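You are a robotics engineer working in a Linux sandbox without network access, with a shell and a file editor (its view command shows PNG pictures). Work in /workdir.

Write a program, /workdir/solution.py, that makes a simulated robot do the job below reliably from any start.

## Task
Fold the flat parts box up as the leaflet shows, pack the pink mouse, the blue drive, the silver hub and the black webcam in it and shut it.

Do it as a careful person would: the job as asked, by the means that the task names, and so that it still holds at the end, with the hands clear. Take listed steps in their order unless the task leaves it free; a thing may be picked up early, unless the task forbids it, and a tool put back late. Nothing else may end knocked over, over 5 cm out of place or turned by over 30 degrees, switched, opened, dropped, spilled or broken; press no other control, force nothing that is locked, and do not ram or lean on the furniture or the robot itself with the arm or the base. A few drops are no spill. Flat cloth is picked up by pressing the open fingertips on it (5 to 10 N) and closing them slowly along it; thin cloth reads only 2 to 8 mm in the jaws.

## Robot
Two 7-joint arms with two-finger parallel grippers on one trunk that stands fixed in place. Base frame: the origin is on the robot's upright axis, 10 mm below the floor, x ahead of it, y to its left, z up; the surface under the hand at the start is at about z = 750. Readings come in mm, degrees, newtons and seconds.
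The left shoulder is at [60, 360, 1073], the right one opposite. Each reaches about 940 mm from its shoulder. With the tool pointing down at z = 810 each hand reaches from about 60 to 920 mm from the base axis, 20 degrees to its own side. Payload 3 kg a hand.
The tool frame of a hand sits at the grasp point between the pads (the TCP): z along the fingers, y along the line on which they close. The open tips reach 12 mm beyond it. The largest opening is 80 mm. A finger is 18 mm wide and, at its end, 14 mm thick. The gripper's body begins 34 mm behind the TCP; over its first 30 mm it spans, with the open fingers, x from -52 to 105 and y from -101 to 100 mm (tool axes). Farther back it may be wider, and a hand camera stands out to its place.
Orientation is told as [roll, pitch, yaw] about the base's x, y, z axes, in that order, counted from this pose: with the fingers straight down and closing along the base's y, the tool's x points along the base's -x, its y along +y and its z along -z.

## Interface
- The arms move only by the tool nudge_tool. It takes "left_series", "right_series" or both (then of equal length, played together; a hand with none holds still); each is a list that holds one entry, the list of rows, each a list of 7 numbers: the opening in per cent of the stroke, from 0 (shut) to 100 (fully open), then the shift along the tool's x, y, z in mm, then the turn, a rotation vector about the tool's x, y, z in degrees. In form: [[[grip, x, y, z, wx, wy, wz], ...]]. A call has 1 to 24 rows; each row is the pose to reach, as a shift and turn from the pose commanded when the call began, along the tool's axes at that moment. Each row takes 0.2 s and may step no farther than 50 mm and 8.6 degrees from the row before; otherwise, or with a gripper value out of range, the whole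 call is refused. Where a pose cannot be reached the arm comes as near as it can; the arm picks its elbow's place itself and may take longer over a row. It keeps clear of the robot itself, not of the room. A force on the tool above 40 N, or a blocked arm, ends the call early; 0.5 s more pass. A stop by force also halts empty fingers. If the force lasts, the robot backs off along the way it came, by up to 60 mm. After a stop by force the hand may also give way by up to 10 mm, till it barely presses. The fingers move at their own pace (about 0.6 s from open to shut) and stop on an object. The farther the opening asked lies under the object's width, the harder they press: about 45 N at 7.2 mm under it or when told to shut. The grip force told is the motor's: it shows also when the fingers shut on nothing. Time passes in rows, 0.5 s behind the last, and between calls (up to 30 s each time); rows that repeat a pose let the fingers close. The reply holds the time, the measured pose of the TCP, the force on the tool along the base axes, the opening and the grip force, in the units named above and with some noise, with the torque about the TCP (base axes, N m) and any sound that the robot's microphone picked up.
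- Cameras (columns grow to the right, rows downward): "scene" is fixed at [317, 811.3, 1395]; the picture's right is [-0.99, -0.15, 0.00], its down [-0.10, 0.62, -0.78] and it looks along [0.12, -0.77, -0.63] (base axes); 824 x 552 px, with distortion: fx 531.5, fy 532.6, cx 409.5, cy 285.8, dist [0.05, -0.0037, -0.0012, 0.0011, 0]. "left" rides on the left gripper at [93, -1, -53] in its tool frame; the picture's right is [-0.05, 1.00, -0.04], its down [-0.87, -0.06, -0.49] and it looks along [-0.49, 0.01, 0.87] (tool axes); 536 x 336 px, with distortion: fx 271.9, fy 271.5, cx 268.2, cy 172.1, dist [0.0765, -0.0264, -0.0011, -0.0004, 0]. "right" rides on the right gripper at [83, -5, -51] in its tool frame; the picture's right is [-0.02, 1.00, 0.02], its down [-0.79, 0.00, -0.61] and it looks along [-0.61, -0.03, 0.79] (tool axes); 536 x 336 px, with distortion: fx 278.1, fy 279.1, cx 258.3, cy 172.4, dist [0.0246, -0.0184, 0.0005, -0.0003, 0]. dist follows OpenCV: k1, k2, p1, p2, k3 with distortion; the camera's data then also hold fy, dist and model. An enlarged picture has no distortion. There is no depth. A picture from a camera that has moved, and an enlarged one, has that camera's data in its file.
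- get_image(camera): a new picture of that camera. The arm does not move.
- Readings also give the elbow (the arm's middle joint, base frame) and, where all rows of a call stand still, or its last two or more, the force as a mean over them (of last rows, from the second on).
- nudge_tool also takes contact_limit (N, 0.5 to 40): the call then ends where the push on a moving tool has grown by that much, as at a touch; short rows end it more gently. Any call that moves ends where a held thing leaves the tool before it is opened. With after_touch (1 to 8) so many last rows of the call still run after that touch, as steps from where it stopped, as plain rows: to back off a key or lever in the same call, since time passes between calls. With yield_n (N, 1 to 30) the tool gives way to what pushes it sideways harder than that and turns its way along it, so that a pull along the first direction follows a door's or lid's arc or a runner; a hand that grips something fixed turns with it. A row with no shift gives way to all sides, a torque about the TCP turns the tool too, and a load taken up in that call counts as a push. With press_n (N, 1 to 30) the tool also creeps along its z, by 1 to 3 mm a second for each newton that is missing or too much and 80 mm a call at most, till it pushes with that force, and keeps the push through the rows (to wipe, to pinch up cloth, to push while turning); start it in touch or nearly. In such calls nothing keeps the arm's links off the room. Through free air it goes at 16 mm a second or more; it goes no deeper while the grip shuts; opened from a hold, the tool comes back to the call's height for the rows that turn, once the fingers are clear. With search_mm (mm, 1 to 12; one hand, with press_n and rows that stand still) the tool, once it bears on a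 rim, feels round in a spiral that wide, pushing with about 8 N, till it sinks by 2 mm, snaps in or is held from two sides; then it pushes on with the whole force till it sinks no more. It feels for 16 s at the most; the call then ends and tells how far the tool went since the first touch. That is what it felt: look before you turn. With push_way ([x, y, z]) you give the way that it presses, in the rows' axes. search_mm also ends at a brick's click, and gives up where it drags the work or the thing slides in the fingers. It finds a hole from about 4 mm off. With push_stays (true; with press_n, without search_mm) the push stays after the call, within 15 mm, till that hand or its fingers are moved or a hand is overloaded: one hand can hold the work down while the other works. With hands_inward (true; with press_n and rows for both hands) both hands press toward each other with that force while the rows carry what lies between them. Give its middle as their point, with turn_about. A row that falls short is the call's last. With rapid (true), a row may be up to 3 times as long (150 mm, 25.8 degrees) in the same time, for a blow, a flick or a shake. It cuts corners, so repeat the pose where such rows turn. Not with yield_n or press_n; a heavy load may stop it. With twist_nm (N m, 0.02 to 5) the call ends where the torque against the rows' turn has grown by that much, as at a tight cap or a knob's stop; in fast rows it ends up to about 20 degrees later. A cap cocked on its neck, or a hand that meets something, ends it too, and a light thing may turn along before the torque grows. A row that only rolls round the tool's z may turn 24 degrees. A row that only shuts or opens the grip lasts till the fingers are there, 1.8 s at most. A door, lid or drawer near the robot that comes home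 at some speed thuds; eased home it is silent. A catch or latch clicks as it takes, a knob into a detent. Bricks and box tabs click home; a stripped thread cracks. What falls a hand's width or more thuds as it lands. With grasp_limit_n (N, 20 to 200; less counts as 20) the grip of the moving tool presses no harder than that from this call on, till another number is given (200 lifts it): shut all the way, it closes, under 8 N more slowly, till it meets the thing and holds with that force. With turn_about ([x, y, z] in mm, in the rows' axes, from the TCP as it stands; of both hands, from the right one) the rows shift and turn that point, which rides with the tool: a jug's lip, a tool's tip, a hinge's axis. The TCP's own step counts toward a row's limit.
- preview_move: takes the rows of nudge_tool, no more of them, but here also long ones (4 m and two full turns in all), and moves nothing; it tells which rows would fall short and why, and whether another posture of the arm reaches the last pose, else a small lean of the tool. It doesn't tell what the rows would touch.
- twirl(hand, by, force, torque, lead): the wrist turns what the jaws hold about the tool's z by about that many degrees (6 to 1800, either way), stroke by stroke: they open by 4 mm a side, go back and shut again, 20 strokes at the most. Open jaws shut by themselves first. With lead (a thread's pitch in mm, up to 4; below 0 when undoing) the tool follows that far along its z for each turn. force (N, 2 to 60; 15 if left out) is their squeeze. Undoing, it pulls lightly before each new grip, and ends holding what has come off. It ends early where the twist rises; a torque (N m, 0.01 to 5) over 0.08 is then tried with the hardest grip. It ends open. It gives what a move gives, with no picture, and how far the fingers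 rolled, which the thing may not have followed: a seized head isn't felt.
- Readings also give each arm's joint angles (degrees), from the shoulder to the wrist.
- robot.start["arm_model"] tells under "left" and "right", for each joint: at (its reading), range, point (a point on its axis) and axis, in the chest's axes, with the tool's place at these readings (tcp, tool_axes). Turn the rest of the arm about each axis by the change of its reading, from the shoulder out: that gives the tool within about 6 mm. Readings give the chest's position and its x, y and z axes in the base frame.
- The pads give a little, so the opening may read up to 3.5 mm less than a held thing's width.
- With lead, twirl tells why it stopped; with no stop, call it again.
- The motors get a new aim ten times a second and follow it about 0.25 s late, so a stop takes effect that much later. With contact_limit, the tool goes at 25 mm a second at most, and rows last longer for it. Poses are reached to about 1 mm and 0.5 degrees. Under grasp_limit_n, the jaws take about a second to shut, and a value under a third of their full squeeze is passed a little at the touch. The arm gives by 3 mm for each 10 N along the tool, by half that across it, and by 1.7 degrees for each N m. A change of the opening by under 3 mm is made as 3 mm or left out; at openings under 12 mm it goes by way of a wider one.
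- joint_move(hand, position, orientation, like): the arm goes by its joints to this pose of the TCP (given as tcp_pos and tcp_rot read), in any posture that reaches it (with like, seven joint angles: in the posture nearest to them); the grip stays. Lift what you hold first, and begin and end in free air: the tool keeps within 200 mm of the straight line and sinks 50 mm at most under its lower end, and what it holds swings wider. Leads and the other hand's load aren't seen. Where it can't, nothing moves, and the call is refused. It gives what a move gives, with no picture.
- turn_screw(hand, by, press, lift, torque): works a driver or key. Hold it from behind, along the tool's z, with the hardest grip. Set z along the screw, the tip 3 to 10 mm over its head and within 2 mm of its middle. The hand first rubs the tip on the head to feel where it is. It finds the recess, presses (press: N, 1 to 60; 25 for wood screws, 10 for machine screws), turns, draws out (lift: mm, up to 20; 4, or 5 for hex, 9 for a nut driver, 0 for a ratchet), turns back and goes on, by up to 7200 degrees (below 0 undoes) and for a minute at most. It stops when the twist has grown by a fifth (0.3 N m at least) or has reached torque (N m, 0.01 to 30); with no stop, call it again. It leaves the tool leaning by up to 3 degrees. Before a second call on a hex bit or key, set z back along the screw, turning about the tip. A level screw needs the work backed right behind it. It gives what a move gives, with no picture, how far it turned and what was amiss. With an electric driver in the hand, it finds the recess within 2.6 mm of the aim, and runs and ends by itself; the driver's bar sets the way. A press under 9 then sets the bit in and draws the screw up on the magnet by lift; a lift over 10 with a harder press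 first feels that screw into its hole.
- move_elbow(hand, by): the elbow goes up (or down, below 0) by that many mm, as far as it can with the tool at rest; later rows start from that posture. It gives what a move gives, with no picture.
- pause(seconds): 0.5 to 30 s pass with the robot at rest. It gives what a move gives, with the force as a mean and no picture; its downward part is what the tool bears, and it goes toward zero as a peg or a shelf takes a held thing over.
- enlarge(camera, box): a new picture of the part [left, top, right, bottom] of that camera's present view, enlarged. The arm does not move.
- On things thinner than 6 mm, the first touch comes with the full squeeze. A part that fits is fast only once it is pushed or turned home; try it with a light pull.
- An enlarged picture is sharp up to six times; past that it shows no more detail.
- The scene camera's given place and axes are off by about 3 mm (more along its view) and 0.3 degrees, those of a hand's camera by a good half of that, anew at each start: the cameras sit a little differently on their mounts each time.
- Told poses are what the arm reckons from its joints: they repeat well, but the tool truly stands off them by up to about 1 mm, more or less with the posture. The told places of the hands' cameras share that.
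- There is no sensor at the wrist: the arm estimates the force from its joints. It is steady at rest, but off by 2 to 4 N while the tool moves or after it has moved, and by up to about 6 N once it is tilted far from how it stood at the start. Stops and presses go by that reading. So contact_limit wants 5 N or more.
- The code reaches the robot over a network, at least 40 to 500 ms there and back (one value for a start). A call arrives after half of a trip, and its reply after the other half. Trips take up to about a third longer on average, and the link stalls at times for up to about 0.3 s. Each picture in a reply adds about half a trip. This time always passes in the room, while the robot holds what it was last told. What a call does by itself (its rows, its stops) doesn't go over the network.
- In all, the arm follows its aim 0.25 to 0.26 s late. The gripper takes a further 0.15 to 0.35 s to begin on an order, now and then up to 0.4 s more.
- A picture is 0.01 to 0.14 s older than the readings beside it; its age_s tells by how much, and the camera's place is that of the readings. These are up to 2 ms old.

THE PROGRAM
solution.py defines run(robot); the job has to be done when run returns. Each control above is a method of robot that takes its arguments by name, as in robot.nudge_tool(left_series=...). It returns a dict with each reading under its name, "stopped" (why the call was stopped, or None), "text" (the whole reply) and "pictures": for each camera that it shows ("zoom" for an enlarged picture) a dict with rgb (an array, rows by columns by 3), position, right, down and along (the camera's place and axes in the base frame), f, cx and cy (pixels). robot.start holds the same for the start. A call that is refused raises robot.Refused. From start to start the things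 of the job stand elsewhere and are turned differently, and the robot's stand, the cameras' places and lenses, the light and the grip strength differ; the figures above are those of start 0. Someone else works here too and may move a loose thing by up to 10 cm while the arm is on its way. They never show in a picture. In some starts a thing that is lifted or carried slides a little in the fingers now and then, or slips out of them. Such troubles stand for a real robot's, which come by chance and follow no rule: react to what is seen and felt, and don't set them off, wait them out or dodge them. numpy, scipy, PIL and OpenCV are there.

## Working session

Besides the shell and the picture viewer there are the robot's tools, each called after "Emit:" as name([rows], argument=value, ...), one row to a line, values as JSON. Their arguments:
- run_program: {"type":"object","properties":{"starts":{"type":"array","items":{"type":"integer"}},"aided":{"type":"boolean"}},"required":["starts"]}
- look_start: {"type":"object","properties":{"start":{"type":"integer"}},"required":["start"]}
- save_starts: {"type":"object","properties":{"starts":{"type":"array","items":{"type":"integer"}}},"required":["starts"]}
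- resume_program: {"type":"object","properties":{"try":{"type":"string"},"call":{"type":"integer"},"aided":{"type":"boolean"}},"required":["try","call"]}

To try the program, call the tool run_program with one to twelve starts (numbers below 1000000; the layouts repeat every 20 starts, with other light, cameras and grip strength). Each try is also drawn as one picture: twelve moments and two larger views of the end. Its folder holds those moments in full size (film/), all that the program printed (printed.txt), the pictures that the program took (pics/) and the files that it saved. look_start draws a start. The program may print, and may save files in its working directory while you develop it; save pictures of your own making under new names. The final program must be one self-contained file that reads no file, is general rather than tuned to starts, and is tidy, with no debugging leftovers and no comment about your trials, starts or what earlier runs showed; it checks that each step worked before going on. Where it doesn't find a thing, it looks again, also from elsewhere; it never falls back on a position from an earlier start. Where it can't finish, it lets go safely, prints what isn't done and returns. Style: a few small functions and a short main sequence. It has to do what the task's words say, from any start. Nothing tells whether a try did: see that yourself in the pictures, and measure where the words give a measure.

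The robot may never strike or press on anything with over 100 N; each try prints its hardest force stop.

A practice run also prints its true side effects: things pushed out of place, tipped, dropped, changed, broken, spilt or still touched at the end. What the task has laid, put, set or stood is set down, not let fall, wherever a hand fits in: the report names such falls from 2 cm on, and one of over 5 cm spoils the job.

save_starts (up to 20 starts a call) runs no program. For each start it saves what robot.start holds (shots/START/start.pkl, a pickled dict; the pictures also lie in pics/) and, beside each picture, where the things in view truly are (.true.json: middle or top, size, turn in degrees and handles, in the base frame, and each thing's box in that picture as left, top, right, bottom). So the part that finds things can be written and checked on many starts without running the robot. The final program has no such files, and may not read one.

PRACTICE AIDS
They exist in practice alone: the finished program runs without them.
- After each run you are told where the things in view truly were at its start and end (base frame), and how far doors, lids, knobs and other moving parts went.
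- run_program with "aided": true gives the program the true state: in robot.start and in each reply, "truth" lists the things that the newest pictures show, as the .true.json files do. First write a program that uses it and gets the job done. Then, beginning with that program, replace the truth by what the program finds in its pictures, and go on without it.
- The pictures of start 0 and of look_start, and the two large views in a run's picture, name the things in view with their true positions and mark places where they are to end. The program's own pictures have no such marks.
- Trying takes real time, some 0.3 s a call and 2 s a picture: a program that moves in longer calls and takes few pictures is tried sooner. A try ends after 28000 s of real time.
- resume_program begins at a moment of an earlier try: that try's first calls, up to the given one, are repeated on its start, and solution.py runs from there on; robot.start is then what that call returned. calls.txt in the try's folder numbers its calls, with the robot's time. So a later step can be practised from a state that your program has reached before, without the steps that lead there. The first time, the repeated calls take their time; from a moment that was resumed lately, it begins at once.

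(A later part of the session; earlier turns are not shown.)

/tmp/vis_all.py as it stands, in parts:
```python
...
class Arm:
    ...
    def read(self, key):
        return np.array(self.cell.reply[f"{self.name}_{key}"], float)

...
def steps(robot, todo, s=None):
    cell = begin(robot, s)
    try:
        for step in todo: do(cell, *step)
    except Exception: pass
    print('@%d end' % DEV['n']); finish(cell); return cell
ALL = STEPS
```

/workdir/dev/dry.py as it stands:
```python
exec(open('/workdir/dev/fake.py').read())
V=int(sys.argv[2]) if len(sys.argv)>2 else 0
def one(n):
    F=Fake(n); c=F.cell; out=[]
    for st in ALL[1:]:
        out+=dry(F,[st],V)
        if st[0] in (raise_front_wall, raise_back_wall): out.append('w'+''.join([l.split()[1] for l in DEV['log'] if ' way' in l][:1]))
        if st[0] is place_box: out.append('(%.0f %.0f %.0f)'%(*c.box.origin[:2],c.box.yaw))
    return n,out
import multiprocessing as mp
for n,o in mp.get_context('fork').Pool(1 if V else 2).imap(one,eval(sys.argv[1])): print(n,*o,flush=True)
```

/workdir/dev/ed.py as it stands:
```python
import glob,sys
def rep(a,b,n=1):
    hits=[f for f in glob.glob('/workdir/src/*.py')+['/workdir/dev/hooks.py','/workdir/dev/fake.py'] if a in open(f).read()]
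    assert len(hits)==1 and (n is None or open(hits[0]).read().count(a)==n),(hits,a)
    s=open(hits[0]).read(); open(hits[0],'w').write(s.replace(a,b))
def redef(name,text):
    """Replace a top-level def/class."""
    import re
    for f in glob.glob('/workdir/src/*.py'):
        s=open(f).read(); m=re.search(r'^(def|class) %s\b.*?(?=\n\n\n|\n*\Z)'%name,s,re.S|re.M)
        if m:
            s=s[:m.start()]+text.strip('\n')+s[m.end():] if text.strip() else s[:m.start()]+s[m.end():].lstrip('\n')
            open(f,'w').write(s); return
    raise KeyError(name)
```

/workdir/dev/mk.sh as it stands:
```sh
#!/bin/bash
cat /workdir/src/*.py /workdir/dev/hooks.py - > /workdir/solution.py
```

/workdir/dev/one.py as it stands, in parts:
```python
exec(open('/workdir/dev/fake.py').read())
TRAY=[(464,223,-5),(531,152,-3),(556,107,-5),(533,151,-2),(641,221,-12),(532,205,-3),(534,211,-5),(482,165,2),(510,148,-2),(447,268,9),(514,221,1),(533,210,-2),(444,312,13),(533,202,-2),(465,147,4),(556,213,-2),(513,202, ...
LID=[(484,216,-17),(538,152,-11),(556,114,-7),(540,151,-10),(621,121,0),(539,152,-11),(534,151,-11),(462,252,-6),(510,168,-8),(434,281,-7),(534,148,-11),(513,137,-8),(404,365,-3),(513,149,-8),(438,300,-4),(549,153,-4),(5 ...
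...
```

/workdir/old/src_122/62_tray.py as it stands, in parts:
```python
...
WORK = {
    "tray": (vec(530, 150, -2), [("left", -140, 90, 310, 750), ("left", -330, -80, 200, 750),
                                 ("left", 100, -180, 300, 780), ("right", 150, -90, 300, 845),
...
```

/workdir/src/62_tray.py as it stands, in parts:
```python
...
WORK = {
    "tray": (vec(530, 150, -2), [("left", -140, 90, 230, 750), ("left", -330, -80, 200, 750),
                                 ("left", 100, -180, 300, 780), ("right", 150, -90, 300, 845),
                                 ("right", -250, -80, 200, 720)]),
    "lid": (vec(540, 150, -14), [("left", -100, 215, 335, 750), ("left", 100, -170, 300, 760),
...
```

```bash
cd /workdir && export OMP_NUM_THREADS=1 && cp old/src_122/62_tray.py src/62_tray.py && python3 - <<'E'
exec(open('/workdir/dev/ed.py').read())
rep('("left", -140, 90, 310, 750)','("left", -140, 90, 230, 750)')
rep('("right", -250, -80, 200, 720)','("right", -250, -80, 485, 720)')
E
dev/mk.sh <<'E'
def run(robot): steps(robot, ALL)
E
timeout 560 python3 dev/dry.py "[0,2,7,8,14,1]" 2>&1 | cut -c1-200 | tail -30
```

```text
0 (464 223 -5) w0 (484 216 -17) w0
2 (556 120 -7) rfw/raise_f-9 w0 (556 120 -7) w0
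7 (482 192 2) w0 (462 252 -6) w0
8 (510 161 -2) w0 (510 168 -8) w0
14 (465 200 4) w0 (438 313 -4) w0
1 (531 152 -3) w0 (538 152 -11) w0
```

```bash
cd /workdir && sed -i 's/(482,165,2)/(482,192,2)/; s/(465,147,4)/(465,200,4)/; s/(556,107,-5)/(556,120,-7)/' dev/one.py && tail -2 solution.py
```

```text
ALL = STEPS
def run(robot): steps(robot, ALL)
```

Emit:
run_program(starts=[100,101,102,103,104,105,107,109,112,114,117,118], aided=true)

```text
start 100: the program ran to its end; ended at 1352 s after 743 calls; force stops 1, the hardest at 40 N; side effects: none; picture: runs/123_start100/film.png
truly, at the start (base frame, mm): flat parts box middle [424.0, 130.0, 751.0], turned -9.0 degrees; pink mouse middle [537.0, -290.0, 766.0], turned 94.0 degrees; flat parts box inside top [424.0, 132.0, 753.0], turned -9.0 degrees; blue drive middle [433.0, -289.0, 758.0], turned -172.0 degrees; silver hub middle [449.0, -140.0, 758.0], turned -151.0 degrees; black webcam middle [539.0, -172.0, 763.0], turned -101.0 degrees; flat parts box front wall middle [408.0, 27.0, 751.0], turned to -0.0 degrees (shut 90.0, open 0.0); flat parts box wall top middle [404.0, 2.0, 751.0], turned to -0.0 degrees (shut 90.0, open 0.0); flat parts box inner wall middle [400.0, -23.0, 751.0], turned to 0.0 degrees (shut 90.0, open 0.0); flat parts box left front ear middle [285.0, 44.0, 751.0], turned to -0.0 degrees (shut 90.0, open 0.0); flat parts box left side middle [301.0, 150.0, 751.0], turned to 0.0 degrees (shut 90.0, open 0.0); flat parts box right front ear middle [530.0, 5.0, 751.0], turned to -0.0 degrees (shut 90.0, open 0.0); flat parts box right side middle [547.0, 111.0, 751.0], turned to 0.0 degrees (shut 90.0, open 0.0); flat parts box back wall middle [440.0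, 233.0, 751.0], turned to -0.0 degrees (shut 90.0, open 0.0); flat parts box left back ear middle [318.0, 252.0, 751.0], turned to 0.0 degrees (shut 90.0, open 0.0); flat parts box right back ear middle [563.0, 213.0, 751.0], turned to 0.0 degrees (shut 90.0, open 0.0)
truly, at the end (base frame, mm): flat parts box inside top [483.0, 186.0, 753.0], turned -17.0 degrees; flat parts box back wall middle [507.0, 263.0, 774.0], turned to 87.3 degrees (shut 90.0, open 0.0); flat parts box left lid wing middle [392.0, 217.0, 776.0], turned to 90.7 degrees (shut 90.0, open 0.0); flat parts box left side middle [386.0, 214.0, 774.0], turned to 90.1 degrees (shut 90.0, open 0.0); flat parts box lid middle [485.0, 191.0, 793.0], turned to 95.1 degrees (shut 90.0, open 0.0)
truly, parts that move: flat parts box front wall turns from 90 (shut) to 0 (open) degrees: -0 at the start, -0.3 to 90.6 on the way, 89.4 at the end; flat parts box wall top turns from 90 (shut) to 0 (open) degrees: -0 at the start, -0 to 98.4 on the way, 87.1 at the end; flat parts box inner wall turns from 90 (shut) to 0 (open) degrees: 0 at the start, 0 to 109.1 on the way, 92 at the end; flat parts box left front ear turns from 90 (shut) to 0 (open) degrees: -0 at the start, -66.8 to 167.3 on the way, 89.6 at the end; flat parts box left side turns from 90 (shut) to 0 (open) degrees: 0 at the start, 0 to 159.9 on the way, 90.1 at the end; flat parts box right front ear turns from 90 (shut) to 0 (open) degrees: -0 at the start, -75.7 to 138.2 on the way, 89.6 at the end; flat parts box right side turns from 90 (shut) to 0 (open) degrees: 0 at the start, 0 to 161.8 on the way, 90.1 at the end; flat parts box back wall turns from 90 (shut) to 0 (open) degrees: -0 at the start, -1.4 to 90.6 on the way, 87.3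 at the end
@28 raise_left_s ls=63 e0,0,1 #48 rub_edge_ 40 N  R 
@622 pack sh esh(-2,-1,2),1,pm(-4,1,-87),bd(1,-4,4),sh>70(-20,0,2),sh>18(-2,0,2),sh(-2,0,2),2,pm(-2,2,-87),bd(1,-4,4),sh(-3,2,-1) R(silver hub is not in the fingers) 
@683 shut bw=87 f=84 l=95 e2,shut87+91/1.00 
@743 end

start 101: the program ran to its end; ended at 1338 s after 764 calls; force stops 5, the hardest at 48 N; side effects: sp box flap is still touched; picture: runs/123_start101/film.png
truly, at the start (base frame, mm): flat parts box middle [618.0, 71.0, 736.0], turned 11.0 degrees; pink mouse middle [644.0, -190.0, 749.0], turned 68.0 degrees; flat parts box inside top [618.0, 73.0, 738.0], turned 11.0 degrees; blue drive middle [450.0, -144.0, 744.0], turned -64.0 degrees; silver hub middle [668.0, -310.0, 744.0], turned -136.0 degrees; black webcam middle [473.0, -292.0, 747.0], turned -49.0 degrees; flat parts box back wall middle [598.0, 174.0, 736.0], turned to -0.0 degrees (shut 90.0, open 0.0); flat parts box right back ear middle [720.0, 197.0, 736.0], turned to 0.0 degrees (shut 90.0, open 0.0); box leaflet middle [884.0, 140.0, 867.0], turned -92.0 degrees; flat parts box right side middle [740.0, 95.0, 736.0], turned to 0.0 degrees (shut 90.0, open 0.0); flat parts box lid middle [579.0, 271.0, 736.0], turned to 0.0 degrees (shut 90.0, open 0.0); flat parts box right lid wing middle [691.0, 296.0, 736.0], turned to 0.0 degrees (shut 90.0, open 0.0); flat parts box left back ear middle [477.0, 149.0, 736.0], turned to 0.0 degrees (shut 90.0, open 0.0); flat parts box front wall middle [638.0, -31.0, 736.0], turned to -0.0 degrees (shut 90.0, open 0.0); flat parts box left side middle [496.0, 48.0, 736.0], turned to 0.0 degrees (shut 90.0, open 0.0); flat parts box right front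 ear middle [760.0, -10.0, 736.0], turned to -0.0 degrees (shut 90.0, open 0.0)
truly, at the end (base frame, mm): flat parts box middle [511.0, 42.0, 736.0], turned -8.0 degrees; pink mouse middle [458.0, 33.0, 752.0], turned 34.0 degrees; blue drive middle [494.0, 96.0, 747.0], turned -8.0 degrees; silver hub middle [570.0, 59.0, 747.0], turned -71.0 degrees; black webcam middle [528.0, 18.0, 750.0], turned -53.0 degrees; flat parts box lid flap middle [527.0, 155.0, 944.0], turned to 18.5 degrees (shut 90.0, open 0.0); flat parts box lid middle [526.0, 153.0, 851.0], turned to 27.6 degrees (shut 90.0, open 0.0); flat parts box left lid wing middle [427.0, 150.0, 855.0], turned to 88.0 degrees (shut 90.0, open 0.0); flat parts box right lid wing middle [624.0, 122.0, 855.0], turned to 76.6 degrees (shut 90.0, open 0.0); flat parts box wall top middle [500.0, -36.0, 781.0], turned to 86.4 degrees (shut 90.0, open 0.0); flat parts box inner wall middle [500.0, -32.0, 759.0], turned to 92.7 degrees (shut 90.0, open 0.0); flat parts box front wall middle [499.0, -39.0, 759.0], turned to 89.3 degrees (shut 90.0, open 0.0); flat parts box back wall middle [524.0, 135.0, 755.0], turned to 57.7 degrees (shut 90.0, open 0.0); flat parts box right back ear middle [597.0, 109.0, 759.0], turned to 89.6 degrees (shut 90.0, open 0.0); flat parts box left back ear middle [446.0, 131.0, 758.0], turned to 87.5 degrees (shut 90.0, open 0.0); flat parts box left side middle [410.0, 56.0, 759.0], turned to 90.2 degrees (shut 90.0, open 0.0)
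truly, parts that move: flat parts box back wall turns from 90 (shut) to 0 (open) degrees: -0 at the start, -1.5 to 90.9 on the way, 57.7 at the end; flat parts box right back ear turns from 90 (shut) to 0 (open) degrees: 0 at the start, -76.5 to 167.6 on the way, 89.6 at the end; flat parts box right side turns from 90 (shut) to 0 (open) degrees: 0 at the start, 0 to 162.2 on the way, 88.9 at the end; flat parts box lid turns from 90 (shut) to 0 (open) degrees: 0 at the start, -2.4 to 47.5 on the way, 27.6 at the end; flat parts box right lid wing turns from 90 (shut) to 0 (open) degrees: 0 at the start, 0 to 163.4 on the way, 76.6 at the end; flat parts box left back ear turns from 90 (shut) to 0 (open) degrees: 0 at the start, -68.7 to 138 on the way, 87.5 at the end; flat parts box front wall turns from 90 (shut) to 0 (open) degrees: -0 at the start, -0.2 to 90.7 on the way, 89.3 at the end; flat parts box left side turns from 90 (shut) to 0 (open) degrees: 0 at the start, 0 to 159.3 on the way, 90.2 at the end
@389 raise_back_w bw=28 e2,0,1 #401 raise_bac slip #403 raise_bac 48 N  R 
@648 shut bw=58 f=18 l=28 rw=77 e1,1!,1,1!,1,1 #676 tuck_flap 42 N  R #714 tuck_flap 46 N  R #740 tuck_flap 43 N  R #762 tuck_flap 42 N  R FAIL the right arm stopped in row 7 (right hand): the force on the tool pas
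@764 end

start 102: the program ran to its end; ended at 1563 s after 711 calls; force stops 0; side effects: none; picture: runs/123_start102/film.png
truly, at the start (base frame, mm): flat parts box middle [616.0, 100.0, 738.0], turned 21.0 degrees; pink mouse middle [461.0, -157.0, 752.0], turned -139.0 degrees; flat parts box inside top [616.0, 102.0, 740.0], turned 21.0 degrees; blue drive middle [570.0, -201.0, 745.0], turned -138.0 degrees; silver hub middle [607.0, -281.0, 745.0], turned -22.0 degrees; black webcam middle [425.0, -291.0, 750.0], turned -49.0 degrees; flat parts box right side middle [733.0, 144.0, 738.0], turned to 0.0 degrees (shut 90.0, open 0.0); flat parts box back wall middle [580.0, 198.0, 738.0], turned to -0.0 degrees (shut 90.0, open 0.0); flat parts box front wall middle [653.0, 2.0, 738.0], turned to -0.0 degrees (shut 90.0, open 0.0); flat parts box right back ear middle [696.0, 241.0, 738.0], turned to 0.0 degrees (shut 90.0, open 0.0); flat parts box right front ear middle [770.0, 44.0, 738.0], turned to -0.0 degrees (shut 90.0, open 0.0); flat parts box wall top middle [662.0, -22.0, 738.0], turned to -0.0 degrees (shut 90.0, open 0.0); box leaflet middle [933.0, 114.0, 870.0], turned -95.0 degrees; flat parts box inner wall middle [671.0, -46.0, 738.0], turned to 0.0 degrees (shut 90.0, open 0.0); flat parts box left side middle [500.0, 56.0, 738.0], turned to 0.0 degrees (shut 90.0, open 0.0); flat parts box left back ear middle [464.0, 153.0, 738.0], turned to 0.0 degrees (shut 90.0, open 0.0)
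truly, at the end (base frame, mm): flat parts box inside top [549.0, 113.0, 740.0], turned -9.0 degrees; flat parts box back wall middle [561.0, 193.0, 761.0], turned to 87.3 degrees (shut 90.0, open 0.0)
truly, parts that move: flat parts box right side turns from 90 (shut) to 0 (open) degrees: 0 at the start, 0 to 162.6 on the way, 90.4 at the end; flat parts box back wall turns from 90 (shut) to 0 (open) degrees: -0 at the start, -1.4 to 90.6 on the way, 87.3 at the end; flat parts box front wall turns from 90 (shut) to 0 (open) degrees: -0 at the start, -0.5 to 90.8 on the way, 89.4 at the end; flat parts box right back ear turns from 90 (shut) to 0 (open) degrees: 0 at the start, -78.8 to 162.7 on the way, 89.4 at the end; flat parts box right front ear turns from 90 (shut) to 0 (open) degrees: -0 at the start, -78.5 to 137.7 on the way, 89.6 at the end; flat parts box wall top turns from 90 (shut) to 0 (open) degrees: -0 at the start, -0 to 98.2 on the way, 82.8 at the end; flat parts box inner wall turns from 90 (shut) to 0 (open) degrees: 0 at the start, 0 to 114.5 on the way, 96.4 at the end; flat parts box left side turns from 90 (shut) to 0 (open) degrees: 0 at the start, 0 to 159.8 on the way, 90.5 at the end
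@313 roll_front_w fw=90 iw=105 rfe=90 wt=74 e1 #345 rock_home slip #346 rock_home slip #347 rock_home slip 
@595 pack sh esh(-1,-1,-1),1,pm(-2,1,-84),bd(3,-4,1),sh>61(0,0,1),sh(0,0,1),1,pm(-0,1,-84),bd(2,-2,2),sh(-3,2,1) R(silver hub is not in the fingers) 
@651 shut bw=87 f=84 lbe=89 l=95 e2,shut87+91/1.00 
@711 end

start 103: the program ran to its end; ended at 1281 s after 704 calls; force stops 1, the hardest at 40 N; side effects: none; picture: runs/123_start103/film.png
truly, at the start (base frame, mm): flat parts box middle [506.0, 79.0, 740.0], turned 26.0 degrees; pink mouse middle [375.0, -348.0, 755.0], turned -32.0 degrees; flat parts box inside top [505.0, 80.0, 741.0], turned 26.0 degrees; blue drive middle [548.0, -223.0, 747.0], turned -169.0 degrees; silver hub middle [495.0, -293.0, 748.0], turned 111.0 degrees; black webcam middle [394.0, -160.0, 752.0], turned 155.0 degrees; flat parts box left side middle [394.0, 25.0, 740.0], turned to 0.0 degrees (shut 90.0, open 0.0); flat parts box front wall middle [551.0, -16.0, 740.0], turned to -0.0 degrees (shut 90.0, open 0.0); flat parts box wall top middle [562.0, -39.0, 740.0], turned to -0.0 degrees (shut 90.0, open 0.0); flat parts box left front ear middle [440.0, -71.0, 740.0], turned to -0.0 degrees (shut 90.0, open 0.0); flat parts box back wall middle [461.0, 173.0, 740.0], turned to -0.0 degrees (shut 90.0, open 0.0); flat parts box inner wall middle [573.0, -62.0, 740.0], turned to 0.0 degrees (shut 90.0, open 0.0); flat parts box left back ear middle [350.0, 119.0, 740.0], turned to 0.0 degrees (shut 90.0, open 0.0); flat parts box right side middle [618.0, 132.0, 740.0], turned to 0.0 degrees (shut 90.0, open 0.0); flat parts box right front ear middle [664.0, 36.0, 740.0], turned to -0.0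 degrees (shut 90.0, open 0.0); flat parts box right back ear middle [573.0, 225.0, 740.0], turned to 0.0 degrees (shut 90.0, open 0.0)
truly, at the end (base frame, mm): flat parts box inside top [514.0, 148.0, 741.0], turned -14.0 degrees; flat parts box back wall middle [533.0, 226.0, 763.0], turned to 87.3 degrees (shut 90.0, open 0.0); flat parts box left lid wing middle [420.0, 174.0, 764.0], turned to 88.8 degrees (shut 90.0, open 0.0); flat parts box left side middle [415.0, 170.0, 763.0], turned to 90.0 degrees (shut 90.0, open 0.0)
truly, parts that move: flat parts box left side turns from 90 (shut) to 0 (open) degrees: 0 at the start, 0 to 159.6 on the way, 90 at the end; flat parts box front wall turns from 90 (shut) to 0 (open) degrees: -0 at the start, -0.3 to 90.7 on the way, 89.4 at the end; flat parts box wall top turns from 90 (shut) to 0 (open) degrees: -0 at the start, -0 to 98.3 on the way, 86 at the end; flat parts box left front ear turns from 90 (shut) to 0 (open) degrees: -0 at the start, -65.9 to 166.5 on the way, 89.6 at the end; flat parts box back wall turns from 90 (shut) to 0 (open) degrees: -0 at the start, -1.5 to 90.6 on the way, 87.3 at the end; flat parts box inner wall turns from 90 (shut) to 0 (open) degrees: 0 at the start, 0 to 108.5 on the way, 93.1 at the end; flat parts box left back ear turns from 90 (shut) to 0 (open) degrees: 0 at the start, -69.4 to 135.3 on the way, 89.4 at the end; flat parts box right side turns from 90 (shut) to 0 (open) degrees: 0 at the start, 0 to 161.8 on the way, 90.1 at the end
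@64 place_box t e1,1 #74 take_hold 40 N  R 
@644 shut bw=87 f=84 l=95 e1,shut87+92/1.00 
@704 end

start 104: the program ran to its end; ended at 1460 s after 719 calls; force stops 1, the hardest at 40 N; side effects: none; picture: runs/123_start104/film.png
truly, at the start (base frame, mm): flat parts box middle [688.0, 201.0, 740.0], turned -8.0 degrees; pink mouse middle [567.0, -206.0, 755.0], turned 26.0 degrees; flat parts box inside top [688.0, 202.0, 742.0], turned -8.0 degrees; blue drive middle [813.0, -132.0, 747.0], turned 157.0 degrees; silver hub middle [558.0, -102.0, 748.0], turned -19.0 degrees; black webcam middle [678.0, -19.0, 751.0], turned -13.0 degrees; flat parts box left side middle [565.0, 218.0, 740.0], turned to 0.0 degrees (shut 90.0, open 0.0); flat parts box left back ear middle [580.0, 321.0, 740.0], turned to 0.0 degrees (shut 90.0, open 0.0); flat parts box left front ear middle [550.0, 112.0, 740.0], turned to -0.0 degrees (shut 90.0, open 0.0); flat parts box back wall middle [703.0, 304.0, 740.0], turned to -0.0 degrees (shut 90.0, open 0.0); flat parts box left lid wing middle [604.0, 421.0, 740.0], turned to 0.0 degrees (shut 90.0, open 0.0); flat parts box front wall middle [673.0, 97.0, 740.0], turned to -0.0 degrees (shut 90.0, open 0.0); flat parts box wall top middle [669.0, 72.0, 740.0], turned to -0.0 degrees (shut 90.0, open 0.0); flat parts box inner wall middle [666.0, 47.0, 740.0], turned to 0.0 degrees (shut 90.0, open 0.0); flat parts box lid middle [717.0, 402.0, 740.0], turned to 0.0 degrees (shut 90.0, open 0.0); flat parts box right side middle [811.0, 183.0, 740.0], turned to 0.0 degrees (shut 90.0, open 0.0)
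truly, at the end (base frame, mm): flat parts box middle [616.0, 136.0, 740.0], turned 0.0 degrees; flat parts box inside top [616.0, 138.0, 742.0], turned 0.0 degrees; flat parts box back wall middle [616.0, 218.0, 763.0], turned to 87.3 degrees (shut 90.0, open 0.0)
truly, parts that move: flat parts box left side turns from 90 (shut) to 0 (open) degrees: 0 at the start, 0 to 160.2 on the way, 90.5 at the end; flat parts box left back ear turns from 90 (shut) to 0 (open) degrees: 0 at the start, -71.8 to 139.6 on the way, 89.4 at the end; flat parts box left front ear turns from 90 (shut) to 0 (open) degrees: -0 at the start, -68.4 to 171.5 on the way, 89.6 at the end; flat parts box back wall turns from 90 (shut) to 0 (open) degrees: -0 at the start, -1.3 to 90.6 on the way, 87.3 at the end; flat parts box left lid wing turns from 90 (shut) to 0 (open) degrees: 0 at the start, 0 to 166.6 on the way, 89.8 at the end; flat parts box front wall turns from 90 (shut) to 0 (open) degrees: -0 at the start, -0.4 to 90.9 on the way, 89.4 at the end; flat parts box wall top turns from 90 (shut) to 0 (open) degrees: -0 at the start, -0 to 98 on the way, 85.4 at the end; flat parts box inner wall turns from 90 (shut) to 0 (open) degrees: 0 at the start, 0 to 109.4 on the way, 93.6 at the end
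@30 raise_left_s ls=69 e1,1,1 #56 raise_lef 40 N  R 
@339 roll_front_w fw=89 iw=98 rfe=90 wt=81 e1 #367 let_go slip #372 rock_home slip 
@660 shut bw=87 f=84 l=95 e1,shut87+91/1.00 
@719 end

start 105: the program ran to its end; ended at 1831 s after 926 calls; force stops 0; side effects: silver hub was let fall 4 cm into its place; picture: runs/123_start105/film.png
truly, at the start (base frame, mm): flat parts box middle [512.0, 245.0, 739.0], turned -13.0 degrees; pink mouse middle [396.0, -223.0, 754.0], turned 66.0 degrees; flat parts box inside top [513.0, 247.0, 741.0], turned -13.0 degrees; blue drive middle [602.0, -51.0, 746.0], turned 83.0 degrees; silver hub middle [564.0, -283.0, 747.0], turned -108.0 degrees; black webcam middle [495.0, -42.0, 750.0], turned -64.0 degrees; flat parts box back wall middle [535.0, 347.0, 739.0], turned to -0.0 degrees (shut 90.0, open 0.0); flat parts box right side middle [633.0, 218.0, 739.0], turned to 0.0 degrees (shut 90.0, open 0.0); flat parts box right back ear middle [656.0, 319.0, 739.0], turned to 0.0 degrees (shut 90.0, open 0.0); flat parts box front wall middle [489.0, 143.0, 739.0], turned to -0.0 degrees (shut 90.0, open 0.0); flat parts box right front ear middle [610.0, 113.0, 739.0], turned to -0.0 degrees (shut 90.0, open 0.0); flat parts box left side middle [391.0, 272.0, 739.0], turned to -0.0 degrees (shut 90.0, open 0.0); flat parts box wall top middle [484.0, 118.0, 739.0], turned to -0.0 degrees (shut 90.0, open 0.0); flat parts box lid middle [557.0, 443.0, 739.0], turned to 0.0 degrees (shut 90.0, open 0.0); flat parts box left back ear middle [414.0, 373.0, 739.0], turned to 0.0 degrees (shut 90.0, open 0.0); flat parts box right lid wing middle [669.0, 421.0, 739.0], turned to 0.0 degrees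 (shut 90.0, open 0.0)
truly, at the end (base frame, mm): flat parts box middle [528.0, 144.0, 739.0], turned -13.0 degrees; pink mouse middle [475.0, 135.0, 757.0], turned 31.0 degrees; flat parts box inside top [528.0, 146.0, 741.0], turned -13.0 degrees; blue drive middle [517.0, 195.0, 749.0], turned 166.0 degrees; black webcam middle [495.0, -42.0, 750.0], turned -64.0 degrees; flat parts box wall top middle [510.0, 67.0, 785.0], turned to 86.2 degrees (shut 90.0, open 0.0); flat parts box inner wall middle [511.0, 71.0, 763.0], turned to 92.8 degrees (shut 90.0, open 0.0); flat parts box front wall middle [509.0, 64.0, 762.0], turned to 89.4 degrees (shut 90.0, open 0.0); flat parts box right side middle [626.0, 121.0, 762.0], turned to 90.2 degrees (shut 90.0, open 0.0); flat parts box left side middle [429.0, 167.0, 762.0], turned to 90.3 degrees (shut 90.0, open 0.0); flat parts box right back ear middle [619.0, 204.0, 762.0], turned to 88.3 degrees (shut 90.0, open 0.0); flat parts box left back ear middle [471.0, 239.0, 762.0], turned to 86.2 degrees (shut 90.0, open 0.0); flat parts box back wall middle [551.0, 245.0, 743.0], turned to 9.7 degrees (shut 90.0, open 0.0); flat parts box lid middle [573.0, 340.0, 759.0], turned to -0.7 degrees (shut 90.0, open 0.0); flat parts box right lid wing middle [667.0, 319.0, 776.0], turned to 90.4 degrees (shut 90.0, open 0.0); flat parts box left lid wing middle [479.0, 362.0, 776.0], turned to 92.0 degrees (shut 90.0, open 0.0)
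truly, parts that move: flat parts box back wall turns from 90 (shut) to 0 (open) degrees: -0 at the start, -1.4 to 78 on the way, 9.7 at the end; flat parts box right side turns from 90 (shut) to 0 (open) degrees: 0 at the start, 0 to 161.8 on the way, 90.2 at the end; flat parts box right back ear turns from 90 (shut) to 0 (open) degrees: 0 at the start, -74.7 to 168.1 on the way, 88.3 at the end; flat parts box front wall turns from 90 (shut) to 0 (open) degrees: -0 at the start, -0.4 to 90.7 on the way, 89.4 at the end; flat parts box right front ear turns from 90 (shut) to 0 (open) degrees: -0 at the start, -74.5 to 137.6 on the way, 89.6 at the end; flat parts box left side turns from 90 (shut) to 0 (open) degrees: -0 at the start, -0 to 159.7 on the way, 90.3 at the end; flat parts box wall top turns from 90 (shut) to 0 (open) degrees: -0 at the start, -0 to 98.3 on the way, 86.2 at the end; flat parts box lid turns from 90 (shut) to 0 (open) degrees: 0 at the start, -2.6 to 3.6 on the way, -0.7 at the end
@558 pack pm epm(0,-1,87),1,pm>39(-0,-1,-86),pm(-0,-1,-89),1,pm(-2,1,-86) #569 carry_in slip R(pink mouse is not in the fingers) 
@624 pack sh esh(-1,-0,0),1,pm(-2,1,-83),bd(-0,4,1),sh!>32(-3,-13,0),sh!(-3,-13,0),sh!(-2,-13,3),sh!(-3,-13,0),sh!(-3,-13,0),1,pm(-2,1,-83),bd(-0,4,1),sh!(-2,-13,3),sh!(-3,-13,0),sh!(-3,-13,0),sh!(-2,-13,3),sh!(-3,-13,0),1,pm(-2,1,-83),bd(-0,4,1),sh!(-2,-13,3),sh!(-2,-13,3),sh!(-2,-13,3),sh!(-2,-13,3),sh!(-3,-13,0),1,pm(-2,1,-83),bd(-0,4,1) #634 carry_in slip R(silver hub is not in the fingers) R(ilver hub is not whe
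@926 end

start 107: the program ran to its end; ended at 1317 s after 695 calls; force stops 0; side effects: none; picture: runs/123_start107/film.png
truly, at the start (base frame, mm): flat parts box middle [435.0, 172.0, 733.0], turned 6.0 degrees; pink mouse middle [452.0, -118.0, 746.0], turned 38.0 degrees; flat parts box inside top [435.0, 173.0, 734.0], turned 6.0 degrees; blue drive middle [638.0, -223.0, 739.0], turned 153.0 degrees; silver hub middle [618.0, -53.0, 740.0], turned -163.0 degrees; black webcam middle [361.0, -118.0, 745.0], turned 58.0 degrees; box leaflet middle [795.0, 184.0, 864.0], turned -86.0 degrees; flat parts box right side middle [558.0, 184.0, 733.0], turned to 0.0 degrees (shut 90.0, open 0.0); flat parts box right back ear middle [548.0, 287.0, 733.0], turned to 0.0 degrees (shut 90.0, open 0.0); flat parts box right front ear middle [569.0, 78.0, 733.0], turned to -0.0 degrees (shut 90.0, open 0.0); flat parts box back wall middle [424.0, 275.0, 733.0], turned to -0.0 degrees (shut 90.0, open 0.0); flat parts box right lid wing middle [528.0, 388.0, 733.0], turned to 0.0 degrees (shut 90.0, open 0.0); flat parts box front wall middle [445.0, 68.0, 733.0], turned to -0.0 degrees (shut 90.0, open 0.0); flat parts box wall top middle [448.0, 42.0, 733.0], turned to -0.0 degrees (shut 90.0, open 0.0); flat parts box lid middle [414.0, 374.0, 733.0], turned to 0.0 degrees (shut 90.0, open 0.0); flat parts box inner wall middle [451.0, 17.0, 733.0], turned to 0.0 degrees (shut 90.0, open 0.0)
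truly, at the end (base frame, mm): flat parts box inside top [455.0, 239.0, 734.0], turned -9.0 degrees; flat parts box back wall middle [468.0, 319.0, 755.0], turned to 87.3 degrees (shut 90.0, open 0.0); flat parts box lid middle [456.0, 244.0, 774.0], turned to 95.1 degrees (shut 90.0, open 0.0); flat parts box left lid wing middle [360.0, 257.0, 757.0], turned to 89.5 degrees (shut 90.0, open 0.0); flat parts box left side middle [355.0, 253.0, 755.0], turned to 90.1 degrees (shut 90.0, open 0.0); flat parts box right side middle [555.0, 221.0, 755.0], turned to 90.0 degrees (shut 90.0, open 0.0); flat parts box wall top middle [443.0, 160.0, 778.0], turned to 84.6 degrees (shut 90.0, open 0.0); flat parts box lid flap middle [444.0, 168.0, 753.0], turned to 84.5 degrees (shut 90.0, open 0.0); flat parts box inner wall middle [443.0, 163.0, 756.0], turned to 94.4 degrees (shut 90.0, open 0.0)
truly, parts that move: flat parts box right side turns from 90 (shut) to 0 (open) degrees: 0 at the start, 0 to 162.7 on the way, 90 at the end; flat parts box right back ear turns from 90 (shut) to 0 (open) degrees: 0 at the start, -78.3 to 163.7 on the way, 89.4 at the end; flat parts box right front ear turns from 90 (shut) to 0 (open) degrees: -0 at the start, -77.9 to 138.9 on the way, 89.6 at the end; flat parts box back wall turns from 90 (shut) to 0 (open) degrees: -0 at the start, -1.5 to 90.6 on the way, 87.3 at the end; flat parts box right lid wing turns from 90 (shut) to 0 (open) degrees: 0 at the start, 0 to 166 on the way, 89.3 at the end; flat parts box front wall turns from 90 (shut) to 0 (open) degrees: -0 at the start, -0.6 to 90.7 on the way, 89.4 at the end; flat parts box wall top turns from 90 (shut) to 0 (open) degrees: -0 at the start, -0 to 98.5 on the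 way, 84.6 at the end; flat parts box lid turns from 90 (shut) to 0 (open) degrees: 0 at the start, -2.5 to 95.2 on the way, 95.1 at the end
@315 roll_front_w fw=90 iw=99 rfe=90 wt=80 e1 #347 rock_home slip #348 rock_home slip 
@635 shut bw=87 f=84 l=95 e1,shut87+92/1.00 
@695 end

start 109: the program ran to its end; ended at 743 s after 438 calls; force stops 3, the hardest at 53 N; side effects: none; picture: runs/123_start109/film.png
truly, at the start (base frame, mm): flat parts box middle [434.0, 261.0, 733.0], turned 21.0 degrees; pink mouse middle [483.0, -56.0, 747.0], turned 158.0 degrees; flat parts box inside top [434.0, 263.0, 734.0], turned 21.0 degrees; blue drive middle [576.0, -207.0, 739.0], turned -40.0 degrees; silver hub middle [363.0, -105.0, 740.0], turned 102.0 degrees; black webcam middle [345.0, 20.0, 745.0], turned 89.0 degrees; flat parts box right side middle [550.0, 306.0, 733.0], turned to 0.0 degrees (shut 90.0, open 0.0); flat parts box right front ear middle [588.0, 206.0, 733.0], turned to -0.0 degrees (shut 90.0, open 0.0); flat parts box right back ear middle [513.0, 402.0, 733.0], turned to 0.0 degrees (shut 90.0, open 0.0); flat parts box front wall middle [471.0, 164.0, 733.0], turned to -0.0 degrees (shut 90.0, open 0.0); flat parts box wall top middle [481.0, 140.0, 733.0], turned to -0.0 degrees (shut 90.0, open 0.0); flat parts box back wall middle [397.0, 359.0, 733.0], turned to -0.0 degrees (shut 90.0, open 0.0); flat parts box inner wall middle [490.0, 116.0, 733.0], turned to 0.0 degrees (shut 90.0, open 0.0); box leaflet middle [775.0, 163.0, 864.0], turned -82.0 degrees; flat parts box right lid wing middle [468.0, 495.0, 733.0], turned to 0.0 degrees (shut 90.0, open 0.0); flat parts box left side middle [318.0, 217.0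, 733.0], turned to 0.0 degrees (shut 90.0, open 0.0)
truly, at the end (base frame, mm): flat parts box middle [473.0, 239.0, 733.0], turned 15.0 degrees; pink mouse middle [531.0, -6.0, 747.0], turned 156.0 degrees; flat parts box inside top [472.0, 240.0, 734.0], turned 15.0 degrees; blue drive middle [576.0, -207.0, 739.0], turned -40.0 degrees; silver hub middle [363.0, -105.0, 740.0], turned 102.0 degrees; black webcam middle [345.0, 20.0, 745.0], turned 89.0 degrees; flat parts box right back ear middle [526.0, 335.0, 755.0], turned to 86.5 degrees (shut 90.0, open 0.0); flat parts box right side middle [571.0, 264.0, 755.0], turned to 89.8 degrees (shut 90.0, open 0.0); flat parts box inner wall middle [511.0, 91.0, 754.0], turned to 1.0 degrees (shut 90.0, open 0.0); flat parts box wall top middle [505.0, 114.0, 746.0], turned to 0.8 degrees (shut 90.0, open 0.0); flat parts box front wall middle [499.0, 138.0, 739.0], turned to 16.2 degrees (shut 90.0, open 0.0); flat parts box back wall middle [447.0, 339.0, 733.0], turned to -0.0 degrees (shut 90.0, open 0.0); flat parts box right front ear middle [564.0, 179.0, 755.0], turned to 85.6 degrees (shut 90.0, open 0.0); flat parts box left front ear middle [422.0, 143.0, 755.0], turned to 87.8 degrees (shut 90.0, open 0.0); flat parts box right lid wing middle [531.0, 467.0, 734.0], turned to 3.4 degrees (shut 90.0, open 0.0); flat parts box left back ear middle [379.0, 297.0, 755.0], turned to 86.3 degrees (shut 90.0, open 0.0)
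truly, parts that move: flat parts box right side turns from 90 (shut) to 0 (open) degrees: 0 at the start, 0 to 161.9 on the way, 89.8 at the end; flat parts box right front ear turns from 90 (shut) to 0 (open) degrees: -0 at the start, -72.8 to 135.8 on the way, 85.6 at the end; flat parts box right back ear turns from 90 (shut) to 0 (open) degrees: 0 at the start, -73 to 169.3 on the way, 86.5 at the end; flat parts box front wall turns from 90 (shut) to 0 (open) degrees: -0 at the start, -0.4 to 48.1 on the way, 16.2 at the end; flat parts box wall top turns from 90 (shut) to 0 (open) degrees: -0 at the start, -0 to 5.6 on the way, 0.8 at the end; flat parts box back wall turns from 90 (shut) to 0 (open) degrees: -0 at the start, -1.5 to 5.3 on the way, -0 at the end; flat parts box inner wall turns from 90 (shut) to 0 (open) degrees: 0 at the start, 0 to 1.7 on the way, 1 at the end; flat parts box right lid wing turns from 90 (shut) to 0 (open) degrees: 0 at the start, 0 to 16.7 on the way, 3.4 at the end
@319 roll_front_w fw=16 e1,2,2,2 R(the inner wall does not go home) #391 descend 53 N  R #413 descend 49 N  R #434 descend 50 N  R FAIL the right arm stopped in row 4 (right hand): the force on the tool pas
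@438 end

start 112: the program ran to its end; ended at 1375 s after 696 calls; force stops 0; side effects: none; picture: runs/123_start112/film.png
truly, at the start (base frame, mm): flat parts box middle [391.0, 219.0, 740.0], turned 3.0 degrees; pink mouse middle [449.0, -101.0, 755.0], turned -125.0 degrees; flat parts box inside top [391.0, 221.0, 741.0], turned 3.0 degrees; blue drive middle [458.0, -7.0, 747.0], turned -22.0 degrees; silver hub middle [618.0, -48.0, 747.0], turned -4.0 degrees; black webcam middle [589.0, 109.0, 752.0], turned 20.0 degrees; box leaflet middle [767.0, 303.0, 871.0], turned -76.0 degrees; flat parts box right back ear middle [510.0, 328.0, 740.0], turned to 0.0 degrees (shut 90.0, open 0.0); flat parts box right lid wing middle [495.0, 430.0, 740.0], turned to 0.0 degrees (shut 90.0, open 0.0); flat parts box right side middle [515.0, 225.0, 740.0], turned to 0.0 degrees (shut 90.0, open 0.0); flat parts box back wall middle [386.0, 323.0, 740.0], turned to -0.0 degrees (shut 90.0, open 0.0); flat parts box lid middle [381.0, 422.0, 740.0], turned to 0.0 degrees (shut 90.0, open 0.0); flat parts box right front ear middle [520.0, 118.0, 740.0], turned to -0.0 degrees (shut 90.0, open 0.0); flat parts box lid flap middle [377.0, 516.0, 740.0], turned to 0.0 degrees (shut 90.0, open 0.0); flat parts box front wall middle [396.0, 115.0, 740.0], turned to -0.0 degrees (shut 90.0, open 0.0); flat parts box wall top middle [397.0, 89.0, 740.0], turned to -0.0 degrees (shut 90.0, open 0.0)
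truly, at the end (base frame, mm): flat parts box inside top [403.0, 328.0, 741.0], turned -11.0 degrees; flat parts box back wall middle [419.0, 408.0, 763.0], turned to 87.3 degrees (shut 90.0, open 0.0); flat parts box left back ear middle [344.0, 418.0, 762.0], turned to 89.4 degrees (shut 90.0, open 0.0); flat parts box lid middle [404.0, 334.0, 782.0], turned to 95.1 degrees (shut 90.0, open 0.0); flat parts box left lid wing middle [309.0, 350.0, 764.0], turned to 91.4 degrees (shut 90.0, open 0.0); flat parts box right lid wing middle [499.0, 313.0, 764.0], turned to 88.8 degrees (shut 90.0, open 0.0); flat parts box left side middle [303.0, 346.0, 763.0], turned to 90.1 degrees (shut 90.0, open 0.0); flat parts box right side middle [503.0, 307.0, 763.0], turned to 90.0 degrees (shut 90.0, open 0.0); flat parts box wall top middle [388.0, 250.0, 785.0], turned to 87.1 degrees (shut 90.0, open 0.0); flat parts box lid flap middle [389.0, 258.0, 760.0], turned to 84.4 degrees (shut 90.0, open 0.0); flat parts box inner wall middle [389.0, 253.0, 763.0], turned to 92.0 degrees (shut 90.0, open 0.0); flat parts box front wall middle [387.0, 246.0, 763.0], turned to 89.4 degrees (shut 90.0, open 0.0); box leaflet middle [767.0, 303.0, 871.0], turned -76.0 degrees
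truly, parts that move: flat parts box right back ear turns from 90 (shut) to 0 (open) degrees: 0 at the start, -77.9 to 160.2 on the way, 89.4 at the end; flat parts box right lid wing turns from 90 (shut) to 0 (open) degrees: 0 at the start, 0 to 165.5 on the way, 88.8 at the end; flat parts box right side turns from 90 (shut) to 0 (open) degrees: 0 at the start, 0 to 162.3 on the way, 90 at the end; flat parts box back wall turns from 90 (shut) to 0 (open) degrees: -0 at the start, -1.4 to 90.6 on the way, 87.3 at the end; flat parts box lid turns from 90 (shut) to 0 (open) degrees: 0 at the start, -2.4 to 95.1 on the way, 95.1 at the end; flat parts box right front ear turns from 90 (shut) to 0 (open) degrees: -0 at the start, -77.4 to 137.5 on the way, 89.6 at the end; flat parts box lid flap turns from 90 (shut) to 0 (open) degrees: 0 at the start, 0 to 101.5 on the way, 84.4 at the end; flat parts box front wall turns from 90 (shut) to 0 (open) degrees: -0 at the start, -0.5 to 90.7 on the way, 89.4 at the end
@635 shut bw=87 f=84 l=95 e1,shut87+92/1.00 
@696 end

start 114: the program ran to its end; ended at 1494 s after 722 calls; force stops 1, the hardest at 47 N; side effects: none; picture: runs/123_start114/film.png
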